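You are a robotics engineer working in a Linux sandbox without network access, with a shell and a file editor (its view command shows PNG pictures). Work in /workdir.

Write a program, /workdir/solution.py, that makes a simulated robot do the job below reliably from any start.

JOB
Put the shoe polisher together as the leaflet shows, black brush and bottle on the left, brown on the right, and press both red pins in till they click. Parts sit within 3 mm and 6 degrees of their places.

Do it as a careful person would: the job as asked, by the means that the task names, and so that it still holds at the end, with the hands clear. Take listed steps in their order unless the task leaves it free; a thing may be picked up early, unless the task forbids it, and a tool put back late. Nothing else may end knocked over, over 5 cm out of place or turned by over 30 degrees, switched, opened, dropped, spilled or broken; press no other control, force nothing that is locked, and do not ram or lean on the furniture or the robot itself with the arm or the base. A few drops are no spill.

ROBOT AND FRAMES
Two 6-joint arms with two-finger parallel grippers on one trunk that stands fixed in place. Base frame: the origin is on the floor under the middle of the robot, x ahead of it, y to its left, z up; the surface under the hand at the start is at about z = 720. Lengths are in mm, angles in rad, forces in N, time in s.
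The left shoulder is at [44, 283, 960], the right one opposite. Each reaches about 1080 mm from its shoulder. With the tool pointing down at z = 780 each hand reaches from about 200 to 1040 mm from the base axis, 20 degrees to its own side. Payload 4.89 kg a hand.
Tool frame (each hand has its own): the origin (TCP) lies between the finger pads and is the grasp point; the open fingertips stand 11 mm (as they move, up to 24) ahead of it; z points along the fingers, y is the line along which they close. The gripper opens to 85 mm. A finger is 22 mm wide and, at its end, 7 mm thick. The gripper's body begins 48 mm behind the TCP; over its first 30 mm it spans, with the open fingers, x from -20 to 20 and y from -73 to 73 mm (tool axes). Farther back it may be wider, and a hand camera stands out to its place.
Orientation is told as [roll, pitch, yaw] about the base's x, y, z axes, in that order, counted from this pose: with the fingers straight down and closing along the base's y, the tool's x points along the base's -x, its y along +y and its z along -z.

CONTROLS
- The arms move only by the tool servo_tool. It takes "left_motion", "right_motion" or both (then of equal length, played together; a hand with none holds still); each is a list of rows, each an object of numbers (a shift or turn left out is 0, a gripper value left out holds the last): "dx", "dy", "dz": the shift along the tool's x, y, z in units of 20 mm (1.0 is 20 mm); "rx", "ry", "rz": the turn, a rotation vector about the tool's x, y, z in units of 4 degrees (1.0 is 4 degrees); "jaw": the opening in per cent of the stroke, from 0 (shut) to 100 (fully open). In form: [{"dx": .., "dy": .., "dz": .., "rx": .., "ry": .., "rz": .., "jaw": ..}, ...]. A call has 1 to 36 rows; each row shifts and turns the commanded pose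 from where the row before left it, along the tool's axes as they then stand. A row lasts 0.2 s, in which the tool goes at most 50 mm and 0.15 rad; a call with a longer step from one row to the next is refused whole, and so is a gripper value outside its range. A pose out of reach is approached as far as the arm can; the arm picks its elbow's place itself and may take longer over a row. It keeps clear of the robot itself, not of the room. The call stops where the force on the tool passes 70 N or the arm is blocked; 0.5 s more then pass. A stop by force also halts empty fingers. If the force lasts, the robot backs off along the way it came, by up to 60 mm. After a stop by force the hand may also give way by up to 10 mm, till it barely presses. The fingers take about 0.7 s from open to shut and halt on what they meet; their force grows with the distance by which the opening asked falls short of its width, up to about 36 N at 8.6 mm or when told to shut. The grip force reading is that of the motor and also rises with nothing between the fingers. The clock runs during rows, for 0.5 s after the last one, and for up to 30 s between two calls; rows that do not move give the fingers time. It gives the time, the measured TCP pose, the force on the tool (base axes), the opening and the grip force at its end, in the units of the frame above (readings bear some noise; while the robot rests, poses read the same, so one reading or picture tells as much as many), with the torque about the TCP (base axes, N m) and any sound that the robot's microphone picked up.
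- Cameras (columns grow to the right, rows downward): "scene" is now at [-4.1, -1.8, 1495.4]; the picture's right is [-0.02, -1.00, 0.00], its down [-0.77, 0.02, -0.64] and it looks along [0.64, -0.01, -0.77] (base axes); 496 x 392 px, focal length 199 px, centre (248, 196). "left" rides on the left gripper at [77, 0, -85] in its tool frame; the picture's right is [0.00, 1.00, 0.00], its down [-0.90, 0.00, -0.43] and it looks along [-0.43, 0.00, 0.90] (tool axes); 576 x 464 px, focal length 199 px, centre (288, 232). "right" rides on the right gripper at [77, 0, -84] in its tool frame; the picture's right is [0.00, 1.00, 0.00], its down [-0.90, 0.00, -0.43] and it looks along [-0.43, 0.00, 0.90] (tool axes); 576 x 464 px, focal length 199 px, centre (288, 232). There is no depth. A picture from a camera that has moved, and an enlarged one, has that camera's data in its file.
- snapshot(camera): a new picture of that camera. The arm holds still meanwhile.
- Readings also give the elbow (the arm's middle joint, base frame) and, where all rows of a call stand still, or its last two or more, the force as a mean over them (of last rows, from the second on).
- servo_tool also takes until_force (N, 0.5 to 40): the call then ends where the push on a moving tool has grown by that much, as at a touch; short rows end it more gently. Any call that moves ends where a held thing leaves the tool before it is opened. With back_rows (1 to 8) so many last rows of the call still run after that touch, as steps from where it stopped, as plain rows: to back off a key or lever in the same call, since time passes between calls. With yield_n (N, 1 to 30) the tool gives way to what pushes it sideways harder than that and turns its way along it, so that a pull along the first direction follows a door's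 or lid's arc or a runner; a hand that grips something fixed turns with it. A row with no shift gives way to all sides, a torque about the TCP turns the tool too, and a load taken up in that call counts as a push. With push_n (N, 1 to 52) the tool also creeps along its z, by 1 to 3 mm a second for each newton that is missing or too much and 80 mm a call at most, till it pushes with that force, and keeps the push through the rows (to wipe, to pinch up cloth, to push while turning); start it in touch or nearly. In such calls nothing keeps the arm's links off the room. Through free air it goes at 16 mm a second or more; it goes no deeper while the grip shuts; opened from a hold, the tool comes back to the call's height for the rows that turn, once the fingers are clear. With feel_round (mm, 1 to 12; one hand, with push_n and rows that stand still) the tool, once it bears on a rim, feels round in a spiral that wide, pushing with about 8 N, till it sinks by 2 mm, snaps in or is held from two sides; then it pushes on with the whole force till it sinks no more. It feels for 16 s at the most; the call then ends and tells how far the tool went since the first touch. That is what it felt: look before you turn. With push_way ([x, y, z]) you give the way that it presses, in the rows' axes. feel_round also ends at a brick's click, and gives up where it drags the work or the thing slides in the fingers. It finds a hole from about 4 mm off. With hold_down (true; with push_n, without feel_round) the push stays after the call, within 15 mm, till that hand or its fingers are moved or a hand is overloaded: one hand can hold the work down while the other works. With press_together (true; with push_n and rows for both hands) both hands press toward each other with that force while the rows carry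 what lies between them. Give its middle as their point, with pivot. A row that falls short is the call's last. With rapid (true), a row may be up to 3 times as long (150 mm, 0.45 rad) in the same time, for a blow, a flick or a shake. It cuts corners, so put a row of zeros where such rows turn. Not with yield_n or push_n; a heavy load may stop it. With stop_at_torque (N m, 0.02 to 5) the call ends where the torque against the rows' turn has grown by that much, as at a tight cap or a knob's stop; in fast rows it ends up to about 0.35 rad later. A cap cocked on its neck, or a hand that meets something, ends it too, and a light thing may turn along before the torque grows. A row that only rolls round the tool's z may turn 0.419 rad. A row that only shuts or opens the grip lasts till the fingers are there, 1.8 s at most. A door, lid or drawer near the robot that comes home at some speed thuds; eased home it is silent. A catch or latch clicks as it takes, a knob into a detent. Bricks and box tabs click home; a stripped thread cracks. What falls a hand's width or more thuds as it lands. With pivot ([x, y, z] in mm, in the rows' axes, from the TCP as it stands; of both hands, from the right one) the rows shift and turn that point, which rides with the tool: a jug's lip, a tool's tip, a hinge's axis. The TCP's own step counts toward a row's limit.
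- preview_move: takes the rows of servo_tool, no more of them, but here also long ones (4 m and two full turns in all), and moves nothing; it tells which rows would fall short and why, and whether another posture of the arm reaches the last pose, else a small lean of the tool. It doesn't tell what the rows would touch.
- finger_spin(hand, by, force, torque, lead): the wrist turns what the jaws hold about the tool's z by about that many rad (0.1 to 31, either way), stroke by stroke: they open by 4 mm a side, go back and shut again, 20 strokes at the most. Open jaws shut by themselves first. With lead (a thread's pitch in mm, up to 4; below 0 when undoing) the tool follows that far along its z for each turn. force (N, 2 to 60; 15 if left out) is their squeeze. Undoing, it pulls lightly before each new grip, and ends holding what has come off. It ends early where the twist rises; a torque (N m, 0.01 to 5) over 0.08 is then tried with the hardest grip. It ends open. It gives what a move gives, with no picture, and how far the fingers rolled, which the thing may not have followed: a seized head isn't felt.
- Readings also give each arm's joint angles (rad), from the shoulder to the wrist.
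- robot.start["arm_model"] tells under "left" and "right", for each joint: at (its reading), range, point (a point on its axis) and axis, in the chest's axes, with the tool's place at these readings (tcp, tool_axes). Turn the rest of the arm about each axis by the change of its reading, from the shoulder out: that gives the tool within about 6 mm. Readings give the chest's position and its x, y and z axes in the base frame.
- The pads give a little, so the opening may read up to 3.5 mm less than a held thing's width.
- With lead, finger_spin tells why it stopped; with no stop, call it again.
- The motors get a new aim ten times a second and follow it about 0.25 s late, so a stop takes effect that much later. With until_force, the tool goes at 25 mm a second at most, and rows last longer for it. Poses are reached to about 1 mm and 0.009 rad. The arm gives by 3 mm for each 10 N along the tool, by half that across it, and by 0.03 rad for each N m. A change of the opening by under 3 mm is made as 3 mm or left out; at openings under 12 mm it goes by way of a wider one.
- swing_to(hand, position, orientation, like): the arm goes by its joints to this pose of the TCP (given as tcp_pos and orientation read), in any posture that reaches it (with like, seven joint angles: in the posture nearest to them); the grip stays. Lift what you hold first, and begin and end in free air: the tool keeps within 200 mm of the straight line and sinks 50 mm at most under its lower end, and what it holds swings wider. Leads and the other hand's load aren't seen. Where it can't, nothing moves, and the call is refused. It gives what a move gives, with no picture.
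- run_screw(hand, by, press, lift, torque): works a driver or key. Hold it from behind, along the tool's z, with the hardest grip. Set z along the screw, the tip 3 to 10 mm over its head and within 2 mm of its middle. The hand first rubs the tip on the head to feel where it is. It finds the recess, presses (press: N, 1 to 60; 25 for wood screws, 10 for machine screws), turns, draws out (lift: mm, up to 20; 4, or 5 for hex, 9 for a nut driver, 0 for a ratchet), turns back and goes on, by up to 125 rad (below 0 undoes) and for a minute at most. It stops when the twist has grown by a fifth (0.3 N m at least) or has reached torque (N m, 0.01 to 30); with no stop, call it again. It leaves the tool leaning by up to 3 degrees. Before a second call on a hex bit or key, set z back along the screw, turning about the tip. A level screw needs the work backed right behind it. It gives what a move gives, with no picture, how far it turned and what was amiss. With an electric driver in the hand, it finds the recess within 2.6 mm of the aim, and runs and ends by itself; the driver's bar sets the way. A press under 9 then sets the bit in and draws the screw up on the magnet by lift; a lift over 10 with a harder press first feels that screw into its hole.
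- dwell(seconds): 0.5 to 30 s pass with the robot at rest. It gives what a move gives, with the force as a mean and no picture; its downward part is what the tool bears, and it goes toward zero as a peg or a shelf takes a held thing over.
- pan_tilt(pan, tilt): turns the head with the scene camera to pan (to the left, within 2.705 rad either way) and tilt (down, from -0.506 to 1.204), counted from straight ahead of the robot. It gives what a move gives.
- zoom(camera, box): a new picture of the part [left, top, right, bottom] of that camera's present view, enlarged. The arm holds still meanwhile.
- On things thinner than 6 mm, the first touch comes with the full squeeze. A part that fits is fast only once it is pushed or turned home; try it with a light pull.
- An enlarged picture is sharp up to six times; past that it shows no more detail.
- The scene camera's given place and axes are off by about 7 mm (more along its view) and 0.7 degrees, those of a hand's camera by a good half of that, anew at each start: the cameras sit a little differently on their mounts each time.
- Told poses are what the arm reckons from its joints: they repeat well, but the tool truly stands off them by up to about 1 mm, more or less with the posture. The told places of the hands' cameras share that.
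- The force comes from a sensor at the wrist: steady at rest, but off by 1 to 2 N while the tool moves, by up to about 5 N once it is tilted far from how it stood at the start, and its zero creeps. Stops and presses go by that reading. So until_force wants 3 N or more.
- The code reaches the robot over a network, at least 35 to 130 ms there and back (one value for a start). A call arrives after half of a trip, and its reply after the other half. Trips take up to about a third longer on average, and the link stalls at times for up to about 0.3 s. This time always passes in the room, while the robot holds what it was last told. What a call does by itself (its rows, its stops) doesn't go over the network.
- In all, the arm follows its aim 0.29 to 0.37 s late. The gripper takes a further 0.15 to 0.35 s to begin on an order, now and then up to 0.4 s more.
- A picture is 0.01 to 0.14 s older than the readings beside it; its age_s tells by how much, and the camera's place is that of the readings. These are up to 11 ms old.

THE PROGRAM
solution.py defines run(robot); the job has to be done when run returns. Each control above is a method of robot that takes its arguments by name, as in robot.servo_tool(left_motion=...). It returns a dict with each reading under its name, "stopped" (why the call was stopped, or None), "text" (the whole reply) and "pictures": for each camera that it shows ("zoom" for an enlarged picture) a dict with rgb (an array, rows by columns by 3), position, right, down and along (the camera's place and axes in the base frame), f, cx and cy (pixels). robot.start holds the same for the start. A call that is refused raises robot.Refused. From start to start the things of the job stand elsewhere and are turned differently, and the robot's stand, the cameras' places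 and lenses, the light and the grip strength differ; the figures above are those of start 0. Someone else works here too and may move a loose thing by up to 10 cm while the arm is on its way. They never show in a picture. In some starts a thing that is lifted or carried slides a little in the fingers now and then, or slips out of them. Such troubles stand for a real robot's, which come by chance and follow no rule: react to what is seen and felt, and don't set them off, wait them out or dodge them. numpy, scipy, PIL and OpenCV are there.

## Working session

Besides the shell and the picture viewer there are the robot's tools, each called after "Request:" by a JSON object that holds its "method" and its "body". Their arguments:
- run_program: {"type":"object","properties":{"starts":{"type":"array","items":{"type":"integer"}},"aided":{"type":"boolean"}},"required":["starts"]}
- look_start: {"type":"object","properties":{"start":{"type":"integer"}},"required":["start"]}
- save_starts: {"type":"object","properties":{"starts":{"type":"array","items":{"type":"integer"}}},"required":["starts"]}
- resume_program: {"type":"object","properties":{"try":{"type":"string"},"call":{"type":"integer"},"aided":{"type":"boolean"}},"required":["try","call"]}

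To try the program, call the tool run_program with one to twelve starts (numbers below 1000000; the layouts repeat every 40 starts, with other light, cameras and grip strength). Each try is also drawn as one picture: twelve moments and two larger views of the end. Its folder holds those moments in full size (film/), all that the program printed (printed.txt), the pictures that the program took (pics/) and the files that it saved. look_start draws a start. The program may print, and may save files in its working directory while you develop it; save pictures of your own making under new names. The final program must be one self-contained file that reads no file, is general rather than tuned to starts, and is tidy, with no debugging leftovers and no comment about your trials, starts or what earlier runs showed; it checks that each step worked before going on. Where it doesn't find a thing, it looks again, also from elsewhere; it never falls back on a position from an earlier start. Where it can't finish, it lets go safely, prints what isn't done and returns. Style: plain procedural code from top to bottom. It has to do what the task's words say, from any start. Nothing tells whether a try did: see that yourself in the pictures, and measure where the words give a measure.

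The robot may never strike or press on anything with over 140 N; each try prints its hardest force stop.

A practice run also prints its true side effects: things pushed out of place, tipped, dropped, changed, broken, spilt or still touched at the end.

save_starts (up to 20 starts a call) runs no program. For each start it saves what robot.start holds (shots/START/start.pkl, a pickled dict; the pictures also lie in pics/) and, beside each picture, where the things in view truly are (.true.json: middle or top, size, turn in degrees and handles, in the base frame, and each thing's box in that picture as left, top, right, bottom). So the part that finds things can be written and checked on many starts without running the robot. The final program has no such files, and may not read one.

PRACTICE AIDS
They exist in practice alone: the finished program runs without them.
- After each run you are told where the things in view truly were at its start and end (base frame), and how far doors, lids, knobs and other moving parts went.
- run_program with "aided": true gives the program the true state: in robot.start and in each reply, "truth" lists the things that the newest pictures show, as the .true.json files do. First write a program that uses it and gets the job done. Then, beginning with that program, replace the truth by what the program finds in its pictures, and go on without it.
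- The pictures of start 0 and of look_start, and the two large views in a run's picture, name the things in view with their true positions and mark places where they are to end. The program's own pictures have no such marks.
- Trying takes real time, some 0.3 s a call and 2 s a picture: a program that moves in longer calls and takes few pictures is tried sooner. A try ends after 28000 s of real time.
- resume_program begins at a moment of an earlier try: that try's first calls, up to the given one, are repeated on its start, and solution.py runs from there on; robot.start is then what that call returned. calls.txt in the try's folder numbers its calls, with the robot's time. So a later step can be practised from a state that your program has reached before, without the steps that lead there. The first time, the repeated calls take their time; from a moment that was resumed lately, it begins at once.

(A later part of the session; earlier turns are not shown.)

```bash
cd /workdir; cat src/40_table.py
```

```text
# ---------------------------------------------------------------- what is on the table

# In the order of search: what is found is masked out of the pictures for the smaller things after it.
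KIT = {'leaflet': 2, 'guard': 2, 'buff': 2, 'black brush': 1, 'brown brush': 1, 'black bottle': 1,
       'brown bottle': 1, 'bowl': 1, 'nail brush': 1, 'spacer': 2, 'pin': 2, 'flange': 4, 'post': 2, 'stand': 2}
PARTS = [name for name in KIT if SHAPES[name]['kind'] != 'fixture']
WORK_AREA = vec(-225, -580), vec(260, 560)
MAT_AREA = vec(-180, -440), vec(165, 440)
SIDE_AREAS = [(vec(-225, -700), vec(260, -480)), (vec(-225, 480), vec(260, 700))]
BACK_AREA = vec(230, -560), vec(450, 400)
AREAS = {'leaflet': [BACK_AREA], 'guard': [WORK_AREA], 'pin': [WORK_AREA], 'bowl': SIDE_AREAS,
         'nail brush': SIDE_AREAS, 'post': [MAT_AREA], 'stand': [MAT_AREA]}

# Where a hand's camera looks from (for the left hand): its place, the tool's yaw, and its lean about x and y.
OUTLOOKS = (((0, 440, 330), -90, -15, 0), ((-30, 300, 350), 0, 0, 0), ((-240, 170, 270), 0, 0, -18),
            ((50, 110, 310), 0, 0, -20), ((-20, 70, 280), 90, 15, 0), ((20, 150, 260), -150, 0, 0))


def new_thing(name, pose):
    """Notes a thing. 'fitted' will be the number of its step, 'mark' how well the head's camera last saw it."""
    thing = {'name': name, 'form': SHAPES[name], 'pose': pose, 'fitted': 0, 'mark': 0.0, 'tried': []}
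    state['things'].append(thing)
    if not any(np.linalg.norm(group['centre'][0, :2] - pose[:2, 3]) < 15 for group in state['cradles']):
        state['cradles'] += cradle(thing['form'], pose)
    return thing


def forget(thing):
    state['things'] = [other for other in state['things'] if other is not thing]
    state['lost at'] = thing['pose'][:3, 3] * (1, 1, 0)


def known(*left_out):
    """The solids of all things but those named."""
    return [solids(thing['form']['blocks'], thing['pose']) for thing in state['things']
            if not any(thing is other for other in left_out)]


def obstacles(*left_out):
    return join(known(*left_out) + state['cradles'] + [solids([MAT, TABLE])])


def look(camera, point=None, radius=0.0, scale=1.0):
    """A picture enlarged round a point, or of all that lies ahead of the fingers."""
    lens = state['lens'][camera]
    size = lens['limit'] + 1
    middle, half = size * (0.5, 0.38), size * 0.38
    if point is not None:
        eye = viewpoint(lens) if camera == 'scene' else tool(camera) @ state['seat'][camera] @ state['mount'][camera]
        seen = apply(inv(eye), point)
        depth = max(seen[2], 30)
        half = size * np.clip(radius * lens['f'] * np.linalg.norm(seen) / depth ** 2 / size[1], 1 / 12, 0.499)
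        middle = project(lens, seen)
    middle = np.clip(middle, half, size - half)
    reply = state['robot'].zoom(camera=camera, box=[float(edge) for edge in (*(middle - half), *(middle + half))])
    view = develop(camera, next(iter(reply['pictures'].values())), scale)
    view['screens'] = [solids(gripper_shape(gap(hand)), tool(hand)) if hand == camera else arm_solids(hand) for hand in HANDS]
    return view


def rebase(camera, change):
    """Moves the job's frame as one camera's arm reckons it."""
    state['base'][camera] = state['base'][camera] @ change
    if camera in HANDS:
        state['aim'][camera] = inv(change) @ state['aim'][camera]


def park(hand):
    spot = inv(state['base'][hand]) @ frame((400, SIDE[hand] * 600, 1100), DOWN)
    if np.linalg.norm(state['aim'][hand] - spot) > 10:
        travel(hand, spot)


def use(hand):
    park(other_hand(hand))


def find_polisher():
    """Finds the polisher with the head's camera and makes its frame the frame of the job."""
    for hand in HANDS:
        park(hand)
    for pan, tilt in ((0.0, 0.85), (0.3, 0.8), (-0.3, 0.8), (0.0, 1.05)):
        state['robot'].pan_tilt(pan=pan, tilt=tilt)
        state['lens']['scene'] = develop('scene', state['robot'].snapshot(camera='scene')['pictures']['scene'])
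        view = look('scene', np.zeros(3), 480)
        for pose, _ in seek(SHAPES['polisher'], [view], [], (-330, -400), (330, 400)):
            level = frame((*pose[:2, 3], 0), swing(X, unit(pose[:3, 0] * (1, 1, 0))))
            for camera in state['base']:
                rebase(camera, level)
            new_thing('polisher', np.eye(4))
            return True
    return False


def calibrate(hand, views):
    """Fits the polisher's place and the seat of a hand's camera to views from several sides."""
    for span, reaches in ((35, (3,)), (8, (2.5, 2)), (0, (1.5, 1, 0.7, 0.5))):
        pose, support, seat = fit(SHAPES['polisher'], np.eye(4), views, (20, 20, 8, 0.3, 0.3, 3), span=span,
                                  reaches=reaches, mount_doubt=(4, 4, 4, 0.6, 0.6, 0.6))
        rebase(hand, pose)
        state['mount'][hand] = state['mount'][hand] @ seat
    return support > 0.5


def head_views():
    """Enlarged views of the whole table from the head, with both arms out of the way."""
    for hand in HANDS:
        park(hand)
    return [look('scene', vec(0, across, 20), 200) for across in (0, 330, -350)]


def calibrate_head(views):
    state['base']['scene'] = state['base']['left'].copy()
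    landmarks = shape(SHAPES['polisher']['blocks'] + [block(MAT['pose'][:3, 3] * (1, 1, 0), MAT['half'] * (1, 1, 0))], 14)
    for span, reaches in ((35, (5,)), (0, (5, 3, 2, 1.5))):
        seat = fit(landmarks, np.eye(4), views, np.zeros(6), span=span, reaches=reaches,
                   mount_doubt=(7, 7, 10, 0.8, 0.8, 0.8))[2]
        state['mount']['scene'] = state['mount']['scene'] @ seat


def tour(hand, outlooks, close_ups=None):
    """Takes a wide view from each outlook, and close-ups of the polisher if a list for them is given."""
    use(hand)
    side, views = SIDE[hand], []
    for place, yaw, roll, pitch in outlooks:
        axes = turn(X, side * roll) @ turn(Y, pitch) @ turn(Z, side * yaw) @ DOWN
        pose = frame(vec(*place) * (1, side, 1) - axes @ state['seat'][hand][:3, 3], axes)
        if posture(hand, pose) and travel(hand, pose, opening=85):
            views.append(look(hand))
            views[-1]['tool'] = state['base'][hand] @ tool(hand)
            if close_ups is not None:
                close_ups.append(look(hand, vec(0, side * 60, 70), 115))
    return views


def missing(name):
    return KIT[name] - sum(thing['name'] == name for thing in state['things'])


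def add_missing(names, views):
    """Searches the views for those of the named things that aren't all known."""
    behind_mat = [solids([block((270, 0, 8), (100, 600, 8))])]
    for name in names:
        for low, high in AREAS.get(name, [MAT_AREA, WORK_AREA]):
            others = known() + behind_mat * (name == 'stand')
            for pose, _ in seek(SHAPES[name], views, others, low, high, missing(name)) if missing(name) else ():
                in_cradle = state['cradles'] and distance(join(state['cradles']), pose[None, :3, 3])[0] < 15
                if name in PARTS or not in_cradle:
                    new_thing(name, pose)


def survey():
    """Calibrates the cameras on the polisher and finds the kit."""
    views = []
    for hand in HANDS:
        close_ups = []
        for outlooks in (OUTLOOKS, [(vec(*place) + (-40, -30, 30), *rest) for place, *rest in OUTLOOKS]):
            wide = tour(hand, outlooks, close_ups)
            if calibrate(hand, close_ups):
                break
        else:
            return False
        for view in wide:
            view['screens'] = [solids(gripper_shape(85), inv(state['base'][hand]) @ view['tool'])]
        views += wide
    from_head = head_views() + [look('scene', vec(250, -80, 60), 480)]
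    calibrate_head(from_head)
    add_missing(KIT, views + from_head)
    for thing in list(state['things']):
        if thing['name'] in ('post', 'stand') and missing(thing['name']):
            new_thing(thing['name'], shifted(thing['pose'], -2 * thing['pose'][1, 3] * Y))
    return True


def close_look(hand, thing):
    """An enlarged view of a thing; a coarse one of a brush, in which the bristles merge into one outline."""
    return look(hand, thing['pose'][:3, 3], 1.25 * thing['form']['size'] + 18, 0.25 if 'brush' in thing['name'] else 1.0)


def eyes_of(views):
    return [viewpoint(view)[:3, 3] for view in views]


def go_to_see(hand, points, eyes, left_out=(), reach=250, face=0 * Z):
    """Takes a hand to where its camera sees most of the points, from another side than the given eyes.

    It would rather not look edge-on at a surface with the normal `face`.
    """
    spot, arm = points.mean(0), arm_solids(other_hand(hand))
    screens, around = join(known(*left_out) + [arm]), join([obstacles(), arm])
    choices = []
    for farther, bearing, dip in product((0, 100), range(0, 360, 30), (12, 25, 42, 65)):
        sight, axes = turn(Z, bearing) @ turn(Y, dip) @ X, turn(Z, bearing) @ turn(Y, dip - 60) @ DOWN
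        eye = spot - (reach + farther) * sight
        pose = frame(eye - axes @ state['seat'][hand][:3, 3], axes)
        if posture(hand, pose):
            angles = [degrees_between(sight, other - spot) for other in eyes]
            gain = min([60] + angles + [180 - angle for angle in angles]) / 100 + 0.6 * min(abs(face @ sight), 0.7)
            effort = np.linalg.norm(pose[:3, 3] - tool(hand)[:3, 3]) / 4000 + np.linalg.norm(axes - tool(hand)[:3, :3]) / 30
            choices.append((hidden(screens, points, eye).mean() - gain + effort + farther / 800 + 0.1 * (dip < 20), pose))
    for _, pose in sorted(choices, key=lambda choice: choice[0]):
        if room(hand, [pose], 85, around, 45) > 40 and route(hand, pose, 85)[0] > -3:
            return travel(hand, pose, opening=85)
    return False


def peek(hand, thing, eyes):
    """One more close view of a thing, as a list; a pin's thin shank counts as much as its head."""
    points = apply(thing['pose'], thing['form']['few edges'][:, 0])
    if thing['name'] == 'pin':
        points = np.vstack([points, apply(thing['pose'], np.linspace(-12 * Z, -34 * Z, len(points)))])
    face = thing['pose'][:3, 2] * (thing['form']['kind'] == 'ring' and not thing['fitted'])
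    return [close_look(hand, thing)] if go_to_see(hand, points, eyes, [thing], face=face) else []


def nearer_hand(point):
    return 'left' if apply(state['base']['left'], point)[1] > 0 else 'right'


def look_round(spot):
    """Wide views of a spot on the table from three sides."""
    hand, views = nearer_hand(spot), []
    use(hand)
    points = np.array([spot + (x, y, 20) for x in range(-90, 91, 30) for y in range(-90, 91, 30)])
    for _ in range(3):
        if go_to_see(hand, points, eyes_of(views), reach=300):
            views.append(look(hand, spot, 190))
    return views


def search(level):
    """Looks for the missing parts: round the place where one was lost, or else all over the table."""
    if level == 0 and 'lost at' in state:
        views = look_round(state['lost at'])
    else:
        offset = np.random.default_rng(int(state['reply']['time_s'])).uniform(-45, 45, 3) * (1, 1, 0)
        views = [view for hand in HANDS
                 for view in tour(hand, [(offset + place, *rest) for place, *rest in OUTLOOKS[:5]])]
    add_missing(PARTS, views + head_views())


def confirm(thing, views, least=FAIR):
    """Updates a thing's pose from close views; tells whether it is there."""
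    if not views:
        return False
    form, others = thing['form'], known(thing)
    pose, mark = settle(form, thing['pose'], views, others, (3, 3, 3, 5, 5, 5))
    if mark < SURE + 0.1 * (form['kind'] == 'guard'):
        spot = thing['pose'][:2, 3]
        rivals = [settle(form, thing['pose'], views, others, (5, 5, 4, 6, 6, 6), span, wide=wide)
                  for span, wide in ((10, False), (0, True))]
        rivals += seek(form, views, others, spot - 0.6 * form['size'], spot + 0.6 * form['size']) if not thing['fitted'] else []
        pose, mark = best_fit([(pose, mark + 0.02)] + rivals)
    if mark > least and cradle(form, pose) and degrees_between(pose[:3, 2], pose[:3, 2] * (1, 1, 0)) < 7:
        level = swing(pose[:3, 2], unit(pose[:3, 2] * (1, 1, 0))) @ pose[:3, :3]
        pose = frame((*pose[:2, 3], ground(pose[:3, 3]) + 0.97 * form['radius']), level)
        pose = settle(form, pose, views, others, (3, 3, 0.15, 1, 1, 4), basis=frame(axes=level.T))[0]
    if mark > least:
        thing.update(pose=pose, mark=0.0)
    return mark > least


def look_again(thing):
    """Measures a thing anew from two sides; forgets it if it isn't there."""
    hand = nearer_hand(thing['pose'][:3, 3])
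    use(hand)
    views = peek(hand, thing, [])
    views += peek(hand, thing, eyes_of(views))
    if not confirm(thing, views) and not confirm(thing, views + peek(hand, thing, eyes_of(views))):
        forget(thing)


def keep_watch():
    """Checks from the head that all that can move is where it was, and looks again at what is not."""
    views, changed = head_views(), []
    for thing in state['things']:
        if is_loose(thing) or thing['form']['kind'] in ('bottle', 'guard'):
            view = min(views, key=lambda view: np.linalg.norm(
                project(view, apply(inv(viewpoint(view)), thing['pose'][:3, 3])) - view['limit'] / 2))
            mark = settle(thing['form'], thing['pose'], [view], known(thing), np.ones(6))[1]
            changed += [thing] * (mark < 0.75 * thing['mark'] - 0.05)
            thing['mark'] = mark
    for thing in changed:
        look_again(thing)
```

```bash
cd /workdir; cat src/50_plan.py
```

```text
# ---------------------------------------------------------------- planning

MOST_LEAN = 62
STAND_OFF = 55.0
CRUISE = 100.0


def pinch(point, closing, pointing, width, across, deep, cost):
    """A grip whose point of contact lies `across` from the pads' middle and `deep` behind the fingertips."""
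    axes = np.c_[np.cross(closing, pointing), closing, pointing]
    pose = frame(point - axes @ vec(across, 0, fingertip(width) - deep), axes)
    return {'pose': pose, 'entry': pose, 'point': point, 'width': width, 'cost': cost}


def askew(grip, axis, degrees):
    """A grip that is entered a little aslant; the part squares itself as the fingers shut."""
    about = frame(grip['point'], grip['pose'][:3, :3])
    return dict(grip, entry=about @ frame(axes=turn(axis, degrees)) @ inv(about) @ grip['pose'],
                cost=grip['cost'] + 1 + 0.1 * abs(degrees))


def pinches(point, closing, pointing, width, leans, offsets, depths, cost=0.0):
    """Grips that lean about the closing direction; central and deep ones cost least."""
    return [pinch(point, sign * closing, turn(closing, lean) @ pointing, width, across, deep,
                  cost + 0.04 * abs(across) + 0.08 * (max(depths) - deep))
            for sign in (1, -1) for lean in leans for across in offsets for deep in depths]


@lru_cache(maxsize=None)
def grips(name):
    form, centre = SHAPES[name], np.zeros(3)
    if form['kind'] == 'ring' and form['radius'] > 30:
        found = pinches(centre, Z, X, form['thickness'], (0,), (0,), (-16, -21, -26))
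    elif form['kind'] == 'ring':
        width = 1.94 * form['radius']
        found = pinches(centre, Y, X, width, (0, 7, -7, 14, -14, 25, -25), (0, 5, -5, 8, -8, 9.5, -9.5, 11, -11), (3, 5, 8))
        found += pinches(centre, Y, X, width, (45, -45), (0, 7, -7, 9, -9), (2, 4, 6), 0.5)
        found += pinches(centre, Y, X, width, (90, -90), (0,), (2.5, 6), 0.5)
    elif form['kind'] == 'pin':
        found = pinches(centre, Y, -Z, 14, (35, 45, 55), (5, -5, 7, -7, 8.5, -8.5), (2.5, 3.3, 4, 5))
        found += pinches(centre, Y, -Z, 14, (0, 90), (0, 7, -7), (3, 5), 0.3)
        found += pinches(-4 * Z, Y, -Z, 14, (125, 135), (0, 3, -3), (2, 3), 0.3)
        found += pinches(-10 * Z, Z, X, 36, (0,), (0, 4, -4, 7, -7), (3, 4.5), 1.0)
    elif form['kind'] == 'bottle':
        found = pinches(6 * Z, Y, -Z, 33.5, (0, 20, 35, 50), (0,), (3, 10))
        found += pinches(29 * Z, Y, -Z, 20, (0, 25, 45), (0,), (6,), 1.0)
    else:
        handle, tongue = form['blocks'][-1]['pose'][:3, 3], form['blocks'][-2]['pose'][:3, 3]
        found = pinches(handle, Y, -Z, 36, range(-30, 91, 10), (0, 4, -4, 7, -7, 9, -9), (2, 3.5, 5.5))
        found += pinches(handle, X, -Z, 14, (0, 45, -45), (0,), (-2, 5.5), 0.6)
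        found += pinches(tongue, Y, -X, 60, range(-20, 71, 10), (0, 4, -4, 8, -8), (0, 2, 4), 1.0)
        coarse = pinches(handle, Y, -Z, 36, range(-30, 91, 15), (0, 6, -6), (4,))
        coarse += pinches(tongue, Y, -X, 60, range(-20, 71, 15), (0, 6, -6), (3,), 1.0)
        found += [askew(grip, axis, sign * degrees) for grip in coarse for sign in (1, -1)
                  for axis, degrees in ((X, 8), (X, 16), (Z, 14))]
    body = solids(form['blocks'])
    return [grip for grip in found if clearance(body, hand_cloud(grip['width'] + 6), grip['pose'], 2) > 0.8]


@lru_cache(maxsize=None)
def hand_cloud(opening):
    """Points on the hand's surface in the tool frame, closer together on the fingers."""
    points = []
    for piece in gripper_shape(opening):
        spacing = 4 if piece['half'][1] < 4 else 9 if piece['pose'][2, 3] > -70 else 16
        points += [solids([piece])['corners'][0], apply(piece['pose'], block_skin(piece, spacing)[:, :3]),
                   apply(piece['pose'], block_edges(piece, spacing)[:, 0])]
    return cloud(np.unique(np.vstack(points).round(2), axis=0))


def room(hand, poses, opening, group, within=8.0):
    """The least distance of hand and arm from a group of solids; -99 where a pose is out of reach."""
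    least = within
    for pose in poses:
        arm = posture(hand, pose)
        if not arm:
            return -99.0
        least = min(clearance(group, hand_cloud(opening), pose, least), distance(group, arm['joints']).min() - 58)
        if least < -1:
            break
    return least


def load_room(form, poses, group, within=8.0):
    return min(clearance(group, form['cloud'], pose, within) for pose in poses)


def backed(pose, length):
    return shifted(pose, -length * pose[:3, 2])


def lean_of(pose):
    return degrees_between(pose[:3, 2], -Z)


def twins(form, pose):
    """The poses in which a shape looks the same."""
    if form['kind'] == 'guard':
        return [pose]
    flips = (0, 180) if form['kind'] == 'ring' else (0,)
    level = pose[:3, :3] @ turn(Z, np.degrees(np.arctan2(-pose[2, 1], -pose[2, 0]))) if abs(pose[2, 2]) < 0.9 else pose[:3, :3]
    return np.array([frame(pose[:3, 3], level @ turn(X, flip) @ turn(Z, spin)) for flip in flips for spin in range(0, 360, 15)])


def stances(places, hold, like=None):
    """(cost, the part's pose, the tool's pose) for each way to hold a part so, the most upright first."""
    tools = np.asarray(places) @ hold
    leans = np.degrees(np.arccos(np.clip(-tools[:, 2, 2], -1, 1)))
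    costs = (leans / 50) ** 2 + 2 * tools[:, 2, 1] ** 2 + 0.05 * (tools[:, 0, 0] - tools[:, 1, 0] * np.sign(tools[:, 1, 3]))
    if like is not None:
        costs += 0.5 * np.linalg.norm(tools[:, :3, :3] - like[:3, :3], axis=(1, 2))
    return [(costs[k], places[k], tools[k]) for k in np.argsort(costs) if leans[k] < MOST_LEAN]


def tightness(space):
    return np.inf if space < -1 else 4 * max(0.7 - space, 0) + 0.3 * max(2.5 - space, 0) + 0.04 * (8 - space)


def cheapest(options, judge):
    """The best of options that come sorted by a lower bound of their cost."""
    best = {'cost': np.inf}
    for bound, *option in options:
        if bound + 0.25 >= best['cost']:
            break
        result = judge(*option)
        if result and bound + result['cost'] < best['cost']:
            best = dict(result, cost=bound + result['cost'])
    return best if best['cost'] < np.inf else None


def plan_pick(hand, thing, grip, options, around):
    """Where to take a thing with this grip, and how wide to open for it."""
    everything = join([around, solids(thing['form']['blocks'], thing['pose'])])

    def judge(place, pose):
        closed = room(hand, [pose], grip['width'], around)
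        if closed < -1 or not posture(hand, shifted(pose, 30 * Z)):
            return None
        way_in = [backed(pose, length) for length in (0, 7, 16, 30, STAND_OFF)]
        space, opening = max((room(hand, way_in, grip['width'] + extra, everything) + 0.02 * extra, grip['width'] + extra)
                             for extra in ((16, 8) if grip['entry'] is grip['pose'] else (24, 16)))
        failures = sum(was == hand and np.linalg.norm(tried[:3, 3] - pose[:3, 3]) < 12 and
                       np.linalg.norm(tried[:3, :3] - pose[:3, :3]) < 0.4 for was, tried in thing['tried'])
        return {'cost': tightness(min(closed, space - 0.3)) + 1.5 * failures, 'from': place, 'pick': pose, 'opening': opening}

    return cheapest(options, judge)


def plan_put(hand, form, goal, grip, options, around):
    """How to bring a part home with this grip and get the fingers away again."""
    everything = join([around, solids(form['blocks'], goal['pose'])])

    def judge(place, pose):
        way_in = [shifted(pose, -goal['way'] * length) for length in np.linspace(0, goal['travel'], 5)]
        closed = room(hand, way_in, grip['width'], around)
        if closed < -1 or not posture(hand, shifted(way_in[-1], 25 * Z)):
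            return None
        way_out = [backed(pose, length) for length in (0, 7, 16, 30, STAND_OFF)]
        space, opening = max((room(hand, way_out, grip['width'] + extra, everything) + 0.02 * extra, grip['width'] + extra)
                             for extra in (12, 7, 4.5))
        return {'cost': tightness(min(closed, space + 1)), 'to': place, 'put': pose, 'release': opening}

    return cheapest(options, judge)


def lift_way(thing, *left_out):
    """A direction in which a thing comes free of the others, or None."""
    group = join(known(thing, *left_out))
    if thing['form']['kind'] != 'ring' and load_room(thing['form'], [thing['pose']], group) < -6:
        return Z
    for way in [Z] + [unit(Z + slant * turn(Z, angle) @ X) for slant in (0.6, 2) for angle in range(0, 360, 45)]:
        if load_room(thing['form'], [shifted(thing['pose'], way * length) for length in (8, 16, 30, 45)], group) > 0.5:
            return way
        if thing['form']['kind'] == 'ring' and cradle(thing['form'], thing['pose']):
            return None
    return None


def blocked(thing, goal, left_out=()):
    """The loose things that lie in the way of a part as it goes home."""
    way_in = [shifted(goal['pose'], -goal['way'] * length) for length in np.linspace(0, goal['travel'], 5)]
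    return [other for other in state['things'] if is_loose(other) and not any(other is out for out in (thing, *left_out))
            and load_room(thing['form'], way_in, solids(other['form']['blocks'], other['pose'])) < 3]


def plan(thing, goal, left_out=(), hands=HANDS, like=None):
    """The best hand and grip for taking a thing to its goal, or None.

    Without a goal only the pick is planned. A pick near the pose `like` is preferred.
    """
    form, lift = thing['form'], lift_way(thing, *left_out)
    if lift is None or goal and blocked(thing, goal, left_out):
        return None
    around, sources = obstacles(thing, *left_out), twins(form, thing['pose'])
    end = goal['pose'] if goal else thing['pose']
    targets, options = twins(form, end), []
    for grip in grips(thing['name']):
        picks = stances(sources, grip['entry'], like)
        puts = picks and (stances(targets, grip['pose']) if goal else [(0.0,)])
        for hand in hands if puts else ():
            across = max(-SIDE[hand] * (thing['pose'][1, 3] + end[1, 3]), 0) / 300
            options.append((grip['cost'] + across + picks[0][0] + puts[0][0], hand, grip, picks, puts))

    def judge(hand, grip, picks, puts):
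        pick = plan_pick(hand, thing, grip, picks, around)
        put = pick and (plan_put(hand, form, goal, grip, puts, around) if goal else {'cost': 0.0})
        return put and {**pick, **put, 'hand': hand, 'grip': grip, 'lift': lift, 'goal': goal,
                        'cost': pick['cost'] - picks[0][0] + put['cost'] - puts[0][0]}

    return cheapest(sorted(options, key=lambda option: option[0]), judge)


def is_loose(thing):
    return not thing['fitted'] and thing['form']['kind'] not in ('fixture', 'polisher')


def route(hand, end, opening, load=None):
    """Way points to a pose that keep the hand and its load off everything, after how much room they lack."""
    start, group = state['aim'][hand], join([obstacles(*[load[0]] if load else []), arm_solids(other_hand(hand))])
    home = apply(inv(state['base'][hand]), SHOULDER * (1, SIDE[hand], 1))

    def space(pose):
        least = room(hand, [pose], opening, group, 22)
        return min(least, load_room(load[0]['form'], [pose @ load[1]], group, 22)) if load else least

    def lowest(pose):
        points = hand_cloud(opening)['bunches'].reshape(-1, 3)
        return apply(pose, np.vstack([points, apply(load[1], load[0]['form']['hull'])]) if load else points)[:, 2].min()

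    ends = [(pose[:3, 3], max(space(pose), 0)) for pose in (start, end)]
    far = np.linalg.norm(start[:2, 3] - end[:2, 3]) > 130
    rises = [max(CRUISE - lowest(pose), 0) * far for pose in (start, end)]
    ways = [(height, pull) for pull in (0, 70, 140) for height in (0, 40, 80, 130, 190)]
    best = (-np.inf, [end])
    for height, pull in ways if max(rises) else [(None, 0)] + ways:
        points = [end]
        if height is not None:
            level = min(start[2, 3] + rises[0], end[2, 3] + rises[1]) + height
            points = [shifted(pose, max(level - pose[2, 3], rise) * Z + pull * unit((home - pose[:3, 3]) * (1, 1, 0)))
                      for pose, rise in zip((start, end), rises)] + points
        worst = 0.0
        for first, second in zip([start] + points, points):
            for pose in between(hand, first, second, 16):
                wanted = min([20.0] + [near - 1 + 0.1 * max(np.linalg.norm(pose[:3, 3] - spot) - 40, 0) +
                                       0.4 * np.linalg.norm(pose[:2, 3] - spot[:2]) for spot, near in ends])
                worst = min(worst, space(pose) - wanted)
                if worst <= best[0]:
                    break
        if worst > best[0]:
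            best = (worst, points)
        if worst > -0.5:
            break
    return best


def travel(hand, end, opening=None, load=None):
    """Goes to a pose by a free way; tells whether it got there."""
    widest = round(max(gap(hand), opening or 0))
    stopped = move(hand, *route(hand, end, widest, load)[1], opening=opening, rest=2)
    miss = inv(end) @ tool(hand)
    return not stopped and np.linalg.norm(miss[:3, 3]) < 4 and np.linalg.norm(log(miss[:3, :3])) < 0.04
```

```bash
cd /workdir; sed -n 1,280p src/60_job.py
```

```text
# ---------------------------------------------------------------- handling one part

def goal_at(pose, way, depth, push=10.0, **facts):
    """A place for a part: it goes there along `way`, the last `depth` mm of it inside or onto its seat."""
    return {'pose': pose, 'way': way, 'depth': depth, 'travel': depth + 16, 'push': push, 'final': pose, **facts}


def misplacement(thing, goal, pose):
    """How far a part falls short of a pose and how far aside it is, at its foot unless it is a ring, and its turn."""
    hull = thing['form']['hull']
    foot = hull[hull[:, 2] < hull[:, 2].min() + 0.5].mean(0) * (thing['form']['kind'] != 'ring')
    miss = apply(pose, foot) - apply(thing['pose'], foot)
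    short = miss @ goal['way']
    angle = degrees_between(thing['pose'][:3, 2], pose[:3, 2])
    if thing['name'] == 'guard':
        angle = np.degrees(np.linalg.norm(log(thing['pose'][:3, :3].T @ pose[:3, :3])))
    return short, np.linalg.norm(miss - short * goal['way']), angle


def stands_home(thing, goal):
    """Whether a pin, a bottle or a guard is seen upright and all the way down in its hole."""
    short, aside, angle = misplacement(thing, goal, goal['final'])
    return short < 3.2 and aside < 4.5 and angle < 8


def side_view(hand, thing, pose, opening):
    """Goes to a place beside and behind a tool pose and looks at a thing from there."""
    around = obstacles()
    places = [shifted(backed(pose, back), pose[:3, 1] * aside + Z * rise)
              for back, rise in ((45, 0), (25, 45), (70, -15)) for aside in (65, -65, 40, -40)]
    for place in sorted(places, key=lambda place: -room(hand, [place], round(gap(hand)), around, 20))[:2]:
        if posture(hand, place) and travel(hand, place, opening):
            return [close_look(hand, thing)]
    return peek(hand, thing, [])


def approach(thing, job):
    """Goes over a thing and measures it from close by. Returns the plan as it then is, or None."""
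    hand = job['hand']
    use(hand)
    views = side_view(hand, thing, backed(job['pick'], STAND_OFF), job['opening'])
    for _ in range(3):
        above = backed(job['pick'], STAND_OFF)
        if not travel(hand, above, job['opening']):
            thing['tried'].append((hand, job['pick']))
            return None
        views = views[-1:] + [close_look(hand, thing)]
        if not confirm(thing, views, max(FAIR - 0.08 * state['misses'], 0.3)):
            state['misses'] += 1
            forget(thing)
            return None
        job = plan(thing, job['goal'], hands=[hand], like=above)
        if not job:
            return None
        change = inv(above) @ backed(job['pick'], STAND_OFF)
        if np.linalg.norm(change[:3, 3]) < 25 and np.linalg.norm(log(change[:3, :3])) < 0.3:
            return job
    return None


def take(thing, job):
    """Grips a thing and lifts it; notes in the plan how it sits in the hand, and tells whether it does."""
    hand, pick, grip = job['hand'], job['pick'], job['grip']
    thing['tried'].append((hand, pick))
    move(hand, backed(pick, 35), opening=job['opening'], rest=3 * (abs(gap(hand) - job['opening']) > 3))
    stopped = move(hand, backed(pick, 8), step=6, until_force=6) or move(hand, pick, step=2.5, until_force=6)
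    if np.linalg.norm(tool(hand)[:3, 3] - pick[:3, 3]) < 3 or not stopped:
        set_jaw(hand, 0)
        if abs(gap(hand) - grip['width'] + 0.5) < 3.2 + 2 * (grip['entry'] is not grip['pose']):
            shift = (inv(tool(hand)) @ job['from'] - inv(grip['entry']))[:3, 3]
            job['held'] = shifted(inv(grip['pose']), shift * (1, 0, 1))
            snagged = move(hand, shifted(state['aim'][hand], 30 * job['lift']), step=5, until_force=20)
            if not snagged and holding(job):
                thing['tried'].pop()
                state['misses'] = 0
                return True
            if gap(hand) > 2:
                move(hand, pick, step=4, until_force=6)
        if gap(hand) > 2:
            set_jaw(hand, max(job['opening'], round(gap(hand)) + 6))
    move(hand, backed(state['aim'][hand], STAND_OFF))
    return False


def holding(job):
    return abs(gap(job['hand']) - job['grip']['width'] + 0.5) < 3.2


def anchor(view):
    """Takes out of a view the little by which the polisher in it stands off its place."""
    offset = fit(SHAPES['polisher'], np.eye(4), [view], (1, 1, 0.7, 0, 0, 0), known()[1:], reaches=(2.5, 1.5, 1, 0.7))[0]
    base = state['base'][view['camera']]
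    view['told'] = base @ inv(offset) @ inv(base) @ view['told']


def measure_held(thing, job):
    """Finds, with the cameras of both hands, how the part now sits in the fingers, in which it may have slid."""
    hand, form = job['hand'], thing['form']
    now = tool(hand)
    start = thing['pose'] = now @ job['held']
    views = peek(other_hand(hand), thing, [apply(now, state['seat'][hand][:3, 3])]) + [close_look(hand, thing)]
    for view in views:
        anchor(view)
    others, pads = known(thing), inv(job['held']) @ frame(Z * (fingertip(job['grip']['width']) - 6))
    firm, slack = (0.7, 1.2, 0.7, 2, 3, 2), (2.5, 1.2, 2.5, 2.5, 6, 2.5)
    pose, mark = settle(form, start, views, others, slack if len(views) > 1 else firm, 0, pads)
    if len(views) > 1:
        sag = now[:3, 1] * now[2, 1] - Z
        starts = [(shifted(start, length * sag), 0) for length in (4, 8)] + [(start, 9)]
        starts += [(start @ pads @ frame(axes=turn(Y, angle)) @ inv(pads), 5) for angle in (-36, -24, -12, 12, 24, 36)]
        pose, mark = best_fit([(pose, mark + 0.1)] + [settle(form, slid, views, others, slack, span, pads) for slid, span in starts])
    if mark > 0.4:
        thing['pose'], job['held'] = pose, inv(now) @ pose


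def tool_for(thing, job):
    """The tool pose that sets the held part at its goal."""
    place = job['to']
    if thing['name'] != 'guard':
        rest = place[:3, :3].T @ job['put'][:3, :3] @ job['held'][:3, :3]
        place = place @ frame(axes=exp(Z * np.arctan2(rest[1, 0] - rest[0, 1], rest[0, 0] + rest[1, 1])))
    return place @ inv(job['held'])


def can_put(thing, job):
    """Plans the put anew if the part has slid in the fingers; tells whether it can still go home."""
    hand, goal, form = job['hand'], job['goal'], thing['form']
    change = inv(job['put']) @ tool_for(thing, job)
    if np.linalg.norm(change[:3, 3]) < 4 and np.linalg.norm(log(change[:3, :3])) < 0.1:
        return True
    options = stances(twins(form, goal['pose']), inv(job['held']), job['put'])
    put = plan_put(hand, form, goal, job['grip'], options, obstacles(thing))
    job.update(put or {})
    ready = shifted(tool_for(thing, job), -goal['way'] * goal['travel'])
    return bool(put) or room(hand, [ready], job['grip']['width'], obstacles(thing)) > 0


def push_home(hand, home, goal):
    """Pushes along the goal's way, easing any side load; returns how far short of home the tool stopped."""
    way = goal['way']
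    for firmness in (1, 1, 1.5, 2):
        start = state['aim'][hand]
        lengths = [(home[:3, 3] - start[:3, 3]) @ way]
        while lengths[-1] > -3:
            lengths.append(lengths[-1] - (2 if abs(lengths[-1] - goal['depth']) < 7 or lengths[-1] < 7 else 5))
        play(hand, [shifted(start, way * (lengths[0] - length)) for length in lengths[1:]],
             until_force=firmness * goal['push'])
        short = (home[:3, 3] - tool(hand)[:3, 3]) @ way
        if not 1.5 < short < goal['depth'] - 6 or gap(hand) < 2:
            break
        force = vec(*state['reply'][hand + '_contact_force'])
        move(hand, shifted(state['aim'][hand], 0.25 * (force - way * (way @ force))))
    return short


def line_up(thing, job):
    """Carries the held part to just before its goal, till it is seen to be in line; tells whether it still can go in."""
    hand, goal = job['hand'], job['goal']
    for again in range(5):
        if not holding(job) or not can_put(thing, job):
            return False
        home = tool_for(thing, job)
        ready = shifted(home, -goal['way'] * goal['travel'])
        miss = inv(ready) @ tool(hand)
        if again and np.linalg.norm(miss[:3, 3]) < 4 and np.linalg.norm(log(miss[:3, :3])) < 0.08:
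            return not move(hand, ready, shifted(home, -goal['way'] * (goal['depth'] + 8)), rest=2) and holding(job)
        if np.linalg.norm(miss[:3, 3]) > 30 or np.linalg.norm(log(miss[:3, :3])) > 0.25:
            use(hand)
        travel(hand, ready, load=(thing, job['held']))
        if holding(job) and goal['depth']:
            measure_held(thing, job)
    return False


def bring_home(thing, job):
    """Carries the held part to its goal and pushes it in; tells whether it went in."""
    hand, goal, form = job['hand'], job['goal'], thing['form']
    way, rim = goal['way'], goal['depth'] - 6
    state['heard'] = ''
    for attempt in range(4):
        if not line_up(thing, job):
            return False
        home = tool_for(thing, job)
        job['short'] = push_home(hand, home, goal)
        if goal['depth'] and job['short'] > rim and holding(job):
            here = state['aim'][hand]
            play(hand, [here] * 2, push_n=goal['push'], feel_round=2.5 if form['kind'] == 'pin' else 4 + attempt,
                 push_way=[float(v) for v in way @ here[:3, :3]])
            job['short'] = push_home(hand, home, goal)
        thing['pose'] = tool(hand) @ job['held']
        if not holding(job):
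            return False
        if not goal['depth'] or form['kind'] == 'ring' and job['short'] < rim - 4:
            return True
        if form['kind'] != 'ring' and job['short'] < rim:
            measure_held(thing, job)
            short, aside, angle = misplacement(thing, goal, goal['pose'])
            if short < rim + 1 and aside < 4 and angle < 15:
                return True
        move(hand, shifted(state['aim'][hand], -way * (goal['travel'] - job['short'])), step=8)
    return False


def let_go(hand, opening):
    if gap(hand) > 2:
        set_jaw(hand, max(opening, round(gap(hand)) + 4))
    move(hand, backed(state['aim'][hand], 20), step=7)
    move(hand, backed(state['aim'][hand], STAND_OFF - 20), rest=2)


def lay_down(thing, job):
    """Puts a part that won't go in back where it was taken."""
    hand = job['hand']
    use(hand)
    back = tool_for(thing, dict(job, to=job['from'], put=job['pick']))
    if room(hand, [shifted(back, 40 * job['lift']), back], job['grip']['width'], obstacles(thing)) < -1:
        back = job['pick']
    travel(hand, shifted(back, 40 * job['lift']), load=(thing, job['held']))
    if gap(hand) > 2:
        move(hand, back, step=3, until_force=5)
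    thing['pose'] = tool(hand) @ job['held']
    thing['tried'].append((hand, job['pick']))
    let_go(hand, job['opening'])


def transfer(thing, job):
    """Takes a thing to the goal of a plan. Returns the plan if it was left there, or else None."""
    job = approach(thing, job)
    if not job:
        return None
    if take(thing, job):
        hand = job['hand']
        state['carried'] = thing, job
        job['kept'] = bring_home(thing, job)
        state['carried'] = None
        if job['kept'] or gap(hand) < 2:
            thing['pose'] = tool(hand) @ job['held']
            let_go(hand, job['release'])
            use(hand)
            short, aside, _ = misplacement(thing, job['goal'], job['goal']['pose'])
            if job['kept'] or aside < 10 and short < job['goal']['travel']:
                return job
            print(f"The {thing['name']} slipped out of the fingers.")
            forget(thing)
            return None
        lay_down(thing, job)
    look_again(thing)
    return None


def seen_at_rest(hand, thing):
    """Measures a part that a hand has just left; tells whether it is there."""
    views = [close_look(hand, thing)]
    views += peek(hand, thing, eyes_of(views))
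    return confirm(thing, views, 0.35) or confirm(thing, views + peek(hand, thing, eyes_of(views)), 0.35)


def fingertips_at(hand, thing, point, contact, choices, opening):
    """Of the given tool axes the pose with the most room that has a spot of the fingertips on a point."""
    around = obstacles(thing)
    poses = [frame(point - axes @ (contact(axes) + Z * fingertip(opening)), axes) for axes in choices]
    return max(poses, key=lambda pose: room(hand, [pose, backed(pose, 45)], opening, around, 3))


def push_ring(hand, thing, goal, force):
    """Pushes a ring along the shaft with the fingers astride it; tells whether it then is home."""
    way = goal['way']
    face = goal['pose'][:3, 3] - way * thing['form']['thickness'] / 2 - 3 * Z
    choices = [turn(X, 12 * way[1]) @ turn(Z, yaw * way[1]) @ DOWN for yaw in (90, -90)]
    home = fingertips_at(hand, thing, face, lambda axes: 11 * X * np.sign(way @ axes[:, 0]), choices, 16)
    start = shifted(home, -way * (max(misplacement(thing, goal, goal['pose'])[0], 0) + 10))
    if not travel(hand, shifted(start, 55 * Z), opening=16) or move(hand, start, step=5, until_force=6):
        move(hand, shifted(start, 55 * Z))
        return False
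    move(hand, shifted(home, 4 * way), step=2.5, until_force=force)
    short = (home[:3, 3] - tool(hand)[:3, 3]) @ way
    thing['pose'] = shifted(goal['pose'], -way * short)
    move(hand, shifted(state['aim'][hand], -6 * way), shifted(state['aim'][hand], 55 * Z - 6 * way), step=15)
    return abs(short) < 2.5
```

```bash
cd /workdir; sed -n 281,560p src/60_job.py
```

```text
def press_pin(hand, thing, goal, force):
    """Presses a pin that stands in its hole down with the shut fingers; tells whether it has clicked."""
    choices = [turn(Z, goal['side'] * yaw) @ DOWN for yaw in (-90, 90, 0, -45, 45)]
    pose = fingertips_at(hand, thing, apply(goal['final'], 8 * Z), lambda axes: 0 * X, choices, 0)
    if travel(hand, backed(pose, 45), opening=0):
        move(hand, backed(pose, 18))
        move(hand, backed(pose, -14), step=1.5, until_force=force)
        thing['pose'] = shifted(goal['final'], Z * max(tool(hand)[2, 3] - pose[2, 3], 0))
        move(hand, backed(pose, 45), opening=40, rest=2)
    return 'snap' in state['heard'] or 'click' in state['heard']


def secure(thing, job):
    """Checks a part that was left at its goal, helps a ring or a pin home, and tells whether it is home."""
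    hand, goal, kind = job['hand'], job['goal'], thing['form']['kind']
    felt = job['kept'] and (press_pin(hand, thing, goal, 35) if kind == 'pin' else kind == 'ring' and job['short'] < 1.5)
    for force in (10, 20, 30):
        left_at = thing['pose']
        seen = seen_at_rest(hand, thing)
        short, aside, _ = misplacement(thing, goal, goal['final'])
        if kind == 'ring' and (job['kept'] or seen and aside < 4):
            if not seen or aside > 4:
                thing['pose'], short = left_at, 0.0
            if felt and short < 2.2 or push_ring(hand, thing, goal, force):
                return True
        elif not seen:
            if not felt:
                forget(thing)
            return felt
        elif kind == 'pin' and aside < 4 and short > 3:
            felt = press_pin(hand, thing, goal, 32 + force / 4)
        else:
            return stands_home(thing, goal) or felt and aside < 4
    return False


# ---------------------------------------------------------------- making room

def free_places(thing, ways):
    """Poses in which a thing could lie on the mat clear of everything, the best first."""
    form = thing['form']
    lanes = solids([block((0, 0, 60), (75, 300, 60))])
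    group = join(known(thing) + state['cradles'] + [lanes] + ways)
    pins = [other['pose'][:2, 3] for other in state['things'] if other['name'] == 'pin' and is_loose(other) and other is not thing]
    found = []
    for x in range(-170, 160, 15):
        for y in range(-420, 421, 30):
            for yaw in range(0, {'bottle': 1, 'ring': 180}.get(form['kind'], 360), 45):
                pose = frame((x, y, 0), turn(Z, yaw)) @ form['rests'][0]
                placed = apply(pose, form['hull'])
                if over(MAT, placed[placed[:, 2] < 4] * 1.02).all():
                    space = clearance(group, form['cloud'], pose, 45)
                    crowding = sum(max(200 - np.linalg.norm(pin - (x, y)), 0) / 10 for pin in pins)
                    if space > 6:
                        found.append((np.linalg.norm(thing['pose'][:2, 3] - (x, y)) / 40 + x / 15 + crowding - space, yaw, pose))
    return sorted(found, key=lambda entry: entry[0])


def own_step(thing, steps):
    return min((step for step in steps if step['name'] == thing['name']),
               key=lambda step: np.linalg.norm(step['pose'][:3, 3] - thing['pose'][:3, 3]))


def plan_later(thing, goal, steps, whole=True):
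    """The plan for a thing, or only for its pick, as it will be once the steps before its own are done."""
    now, before = state['things'], [step for step in steps if step['number'] < goal['number']]
    gone = [min((other for other in now if other['name'] == step['name'] and is_loose(other)), default=None,
                key=lambda other: np.linalg.norm(other['pose'][:3, 3] - step['pose'][:3, 3])) for step in before]
    state['things'] = [other for other in now if not any(other is out for out in gone + [thing.get('was')]) and
                       not (is_loose(other) and other['name'] == 'guard')]
    state['things'] += [{'name': step['name'], 'form': SHAPES[step['name']], 'pose': step['final'], 'fitted': step['number']}
                        for step in before]
    job = plan(thing, goal if whole else None)
    state['things'] = now
    return job


def set_aside(thing, goal, steps, keep_clear=None):
    """A plan to lay a thing on a free part of the mat, in a way from which it can be taken to its goal later.

    It is kept clear of the hand's way in the plan keep_clear.
    """
    if not plan(thing, None):
        return None
    tested, best = [], (np.inf, None)
    ways = [solids(gripper_shape(keep_clear['opening']), backed(keep_clear[end], length))
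            for end in ('pick', 'put') for length in (0, 30, STAND_OFF)] if keep_clear else []
    for _, yaw, pose in free_places(thing, ways):
        if len(tested) > 40 or any(was == yaw and np.linalg.norm(pose - other) < 110 for was, other in tested):
            continue
        tested.append((yaw, pose))
        later = plan_later(dict(thing, pose=pose, tried=[], was=thing), goal, steps)
        job = later and plan(thing, goal_at(shifted(pose, 4 * Z * (thing['name'] == 'pin')), -Z, 0, 5))
        if job and job['cost'] + later['cost'] < best[0]:
            best = job['cost'] + later['cost'], job
        if best[0] < 3 + 0.15 * len(tested):
            break
    return best[1]


def awkward(guard, steps):
    """Whether a guard lies against another part, or will be hard to take once the other parts are on."""
    parts = [solids(other['form']['blocks'], other['pose']) for other in state['things']
             if is_loose(other) and other is not guard]
    if parts and clearance(join(parts), guard['form']['cloud'], guard['pose'], 4) < 3:
        return True
    later = plan_later(guard, own_step(guard, steps), steps, whole=False)
    return not later or later['cost'] > 3.5


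def next_move(things, steps):
    """The thing to take next and its plan: one of `things` for the first step, or else something out of the way."""
    goal, jobs = steps[0], []
    for thing in sorted(things, key=lambda thing: np.linalg.norm(thing['pose'][:3, 3] - goal['pose'][:3, 3])):
        job = plan(thing, goal)
        if job and job['cost'] < 3.2:
            return thing, job
        jobs += [(thing, job)] if job else []
        near = blocked(thing, goal)
        near += sorted((other for other in state['things'] if is_loose(other) and other['form']['kind'] != 'ring' and
                        not any(other is listed for listed in [thing] + near) and
                        min(np.linalg.norm(other['pose'][:2, 3] - pose[:2, 3]) for pose in (thing['pose'], goal['pose'])) < 220),
                       key=lambda other: np.linalg.norm(other['pose'][:2, 3] - thing['pose'][:2, 3]))
        for group in [[other] for other in near] + [near] * (len(near) > 1):
            freed = plan(thing, goal, group)
            if freed and (not job or freed['cost'] < job['cost'] - 1):
                for other in group:
                    aside = set_aside(other, own_step(other, steps), steps, freed)
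                    if aside:
                        return other, aside
        if job and job['cost'] < 6:
            return thing, job
        aside = not blocked(thing, goal) and set_aside(thing, goal, steps)
        if aside:
            return thing, aside
    return jobs[0] if jobs else (None, None)


# ---------------------------------------------------------------- the job

def leaflet_steps():
    """The goals of the parts in the leaflet's order."""
    steps, reach = [], COLLAR
    for left, right in (('flange',) * 2, ('black brush', 'brown brush'), ('spacer',) * 2, ('buff',) * 2, ('flange',) * 2):
        thickness = SHAPES[left]['thickness']
        for name, side in ((left, 1), (right, -1)):
            pose = frame((0, side * (reach + thickness / 2), SHAFT_HEIGHT), ALONG_Y)
            steps.append(goal_at(pose, -side * Y, SHAFT_END - reach, name=name, side=side))
        reach += thickness
    for side in (1, -1):
        seated = frame(PIN_HOLE * (1, side, 1) + 8 * Z)
        steps.append(goal_at(shifted(seated, 10 * Z), -Z, 10, 6, name='pin', side=side, final=seated))
    for name, side in (('black bottle', 1), ('brown bottle', -1)):
        steps.append(goal_at(frame(WELL * (1, side, 1) + 19 * Z), -Z, 18, name=name, side=side))
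    for side in (1, -1):
        tongue = SOCKET * (1, side, 1) - 17 * Z
        steps.append(goal_at(frame(tongue + GUARD_MIDDLE), -Z, 17, name='guard', side=side,
                             final=frame(tongue, turn(Y, -1.5)) @ frame(GUARD_MIDDLE)))
    return [dict(step, number=number) for number, step in enumerate(steps, 1)]


def still_to_do(steps):
    """The steps whose part isn't home; a bottle or a guard that has left its place counts as loose again."""
    for thing in state['things']:
        if thing['fitted'] and thing['form']['kind'] in ('bottle', 'guard'):
            thing['fitted'] *= stands_home(thing, steps[thing['fitted'] - 1])
    return [step for step in steps if not any(thing['fitted'] == step['number'] for thing in state['things'])]


def carry_out(thing, job):
    """Does a planned move and notes what came of it."""
    job = transfer(thing, job)
    if job and 'number' in job['goal']:
        thing['fitted'] = job['goal']['number']
        if not secure(thing, job):
            thing['fitted'] = 0
        else:
            thing['pose'] = job['goal']['final']
    elif job and not seen_at_rest(job['hand'], thing):
        forget(thing)
    thing['mark'] = 0.0


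def clear_a_guard(steps, wanted):
    """Sets aside one guard for which `wanted` holds and that hasn't been moved yet; tells whether it tried."""
    for guard in state['things']:
        if guard['name'] == 'guard' and is_loose(guard) and 'cleared' not in guard and wanted(guard):
            guard['cleared'], spot = True, guard['pose'][:3, 3] * (1, 1, 0)
            job = set_aside(guard, own_step(guard, steps), steps)
            if job:
                carry_out(guard, job)
                if any(missing(name) for name in PARTS) and not missing('guard'):
                    state['lost at'] = spot
                    search(0)
                return True
    return False


def assemble(steps):
    """Works through the steps in their order, with a limited number of efforts for each."""
    efforts, searches = np.zeros(len(steps) + 1), 0
    while True:
        keep_watch()
        todo = still_to_do(steps)
        if not todo or efforts[todo[0]['number']] >= 24:
            return
        efforts[todo[0]['number']] += 1
        things = [thing for thing in state['things'] if thing['name'] == todo[0]['name'] and is_loose(thing)]
        if not any(missing(name) for name in PARTS):
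            searches = 0
        elif searches < 4 or not things and searches < 8:
            searches += 1
            if searches < 3 or not clear_a_guard(todo, lambda guard: guard['pose'][2, 2] < 0.95):
                search(searches % 4 - 1)
            continue
        if not things:
            return
        if len(todo) == len(steps) and clear_a_guard(todo, lambda guard: awkward(guard, todo)):
            continue
        thing, job = next_move(things, todo)
        if job:
            carry_out(thing, job)
            continue
        efforts[todo[0]['number']] += 4
        spots = [todo[0]['pose'][:2, 3]] + [thing['pose'][:2, 3] for thing in things]
        for other in list(state['things']):
            if is_loose(other) and cdist(spots, other['pose'][None, :2, 3]).min() < 130:
                look_again(other)


def begin(robot):
    """Starts with the job's frame on the table under the hands, till the polisher is found."""
    start = robot.start
    cameras = HANDS + ('scene',)
    state.clear()
    state.update(robot=robot, reply=start, heard='', misses=0, carried=None, things=[], cradles=[],
                 base={camera: frame((700, 0, 729)) for camera in cameras},
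                 mount={camera: np.eye(4) for camera in cameras},
                 lens={camera: develop(camera, start['pictures'][camera]) for camera in cameras})
    state['aim'] = {hand: tool(hand) for hand in HANDS}
    state['seat'] = {hand: inv(tool(hand)) @ viewpoint(state['lens'][hand]) for hand in HANDS}


def run(robot):
    begin(robot)
    steps = leaflet_steps()
    try:
        if find_polisher() and survey():
            assemble(steps)
        else:
            print('The polisher was not found.')
    except robot.Refused as refusal:
        print('The robot refused a call:', refusal)
        if state['carried']:
            lay_down(*state['carried'])
    for hand in HANDS:
        park(hand)
    for step in still_to_do(steps):
        print(f"Not done: the {step['name']} on the {'left' if step['side'] > 0 else 'right'} is not fitted.")
```

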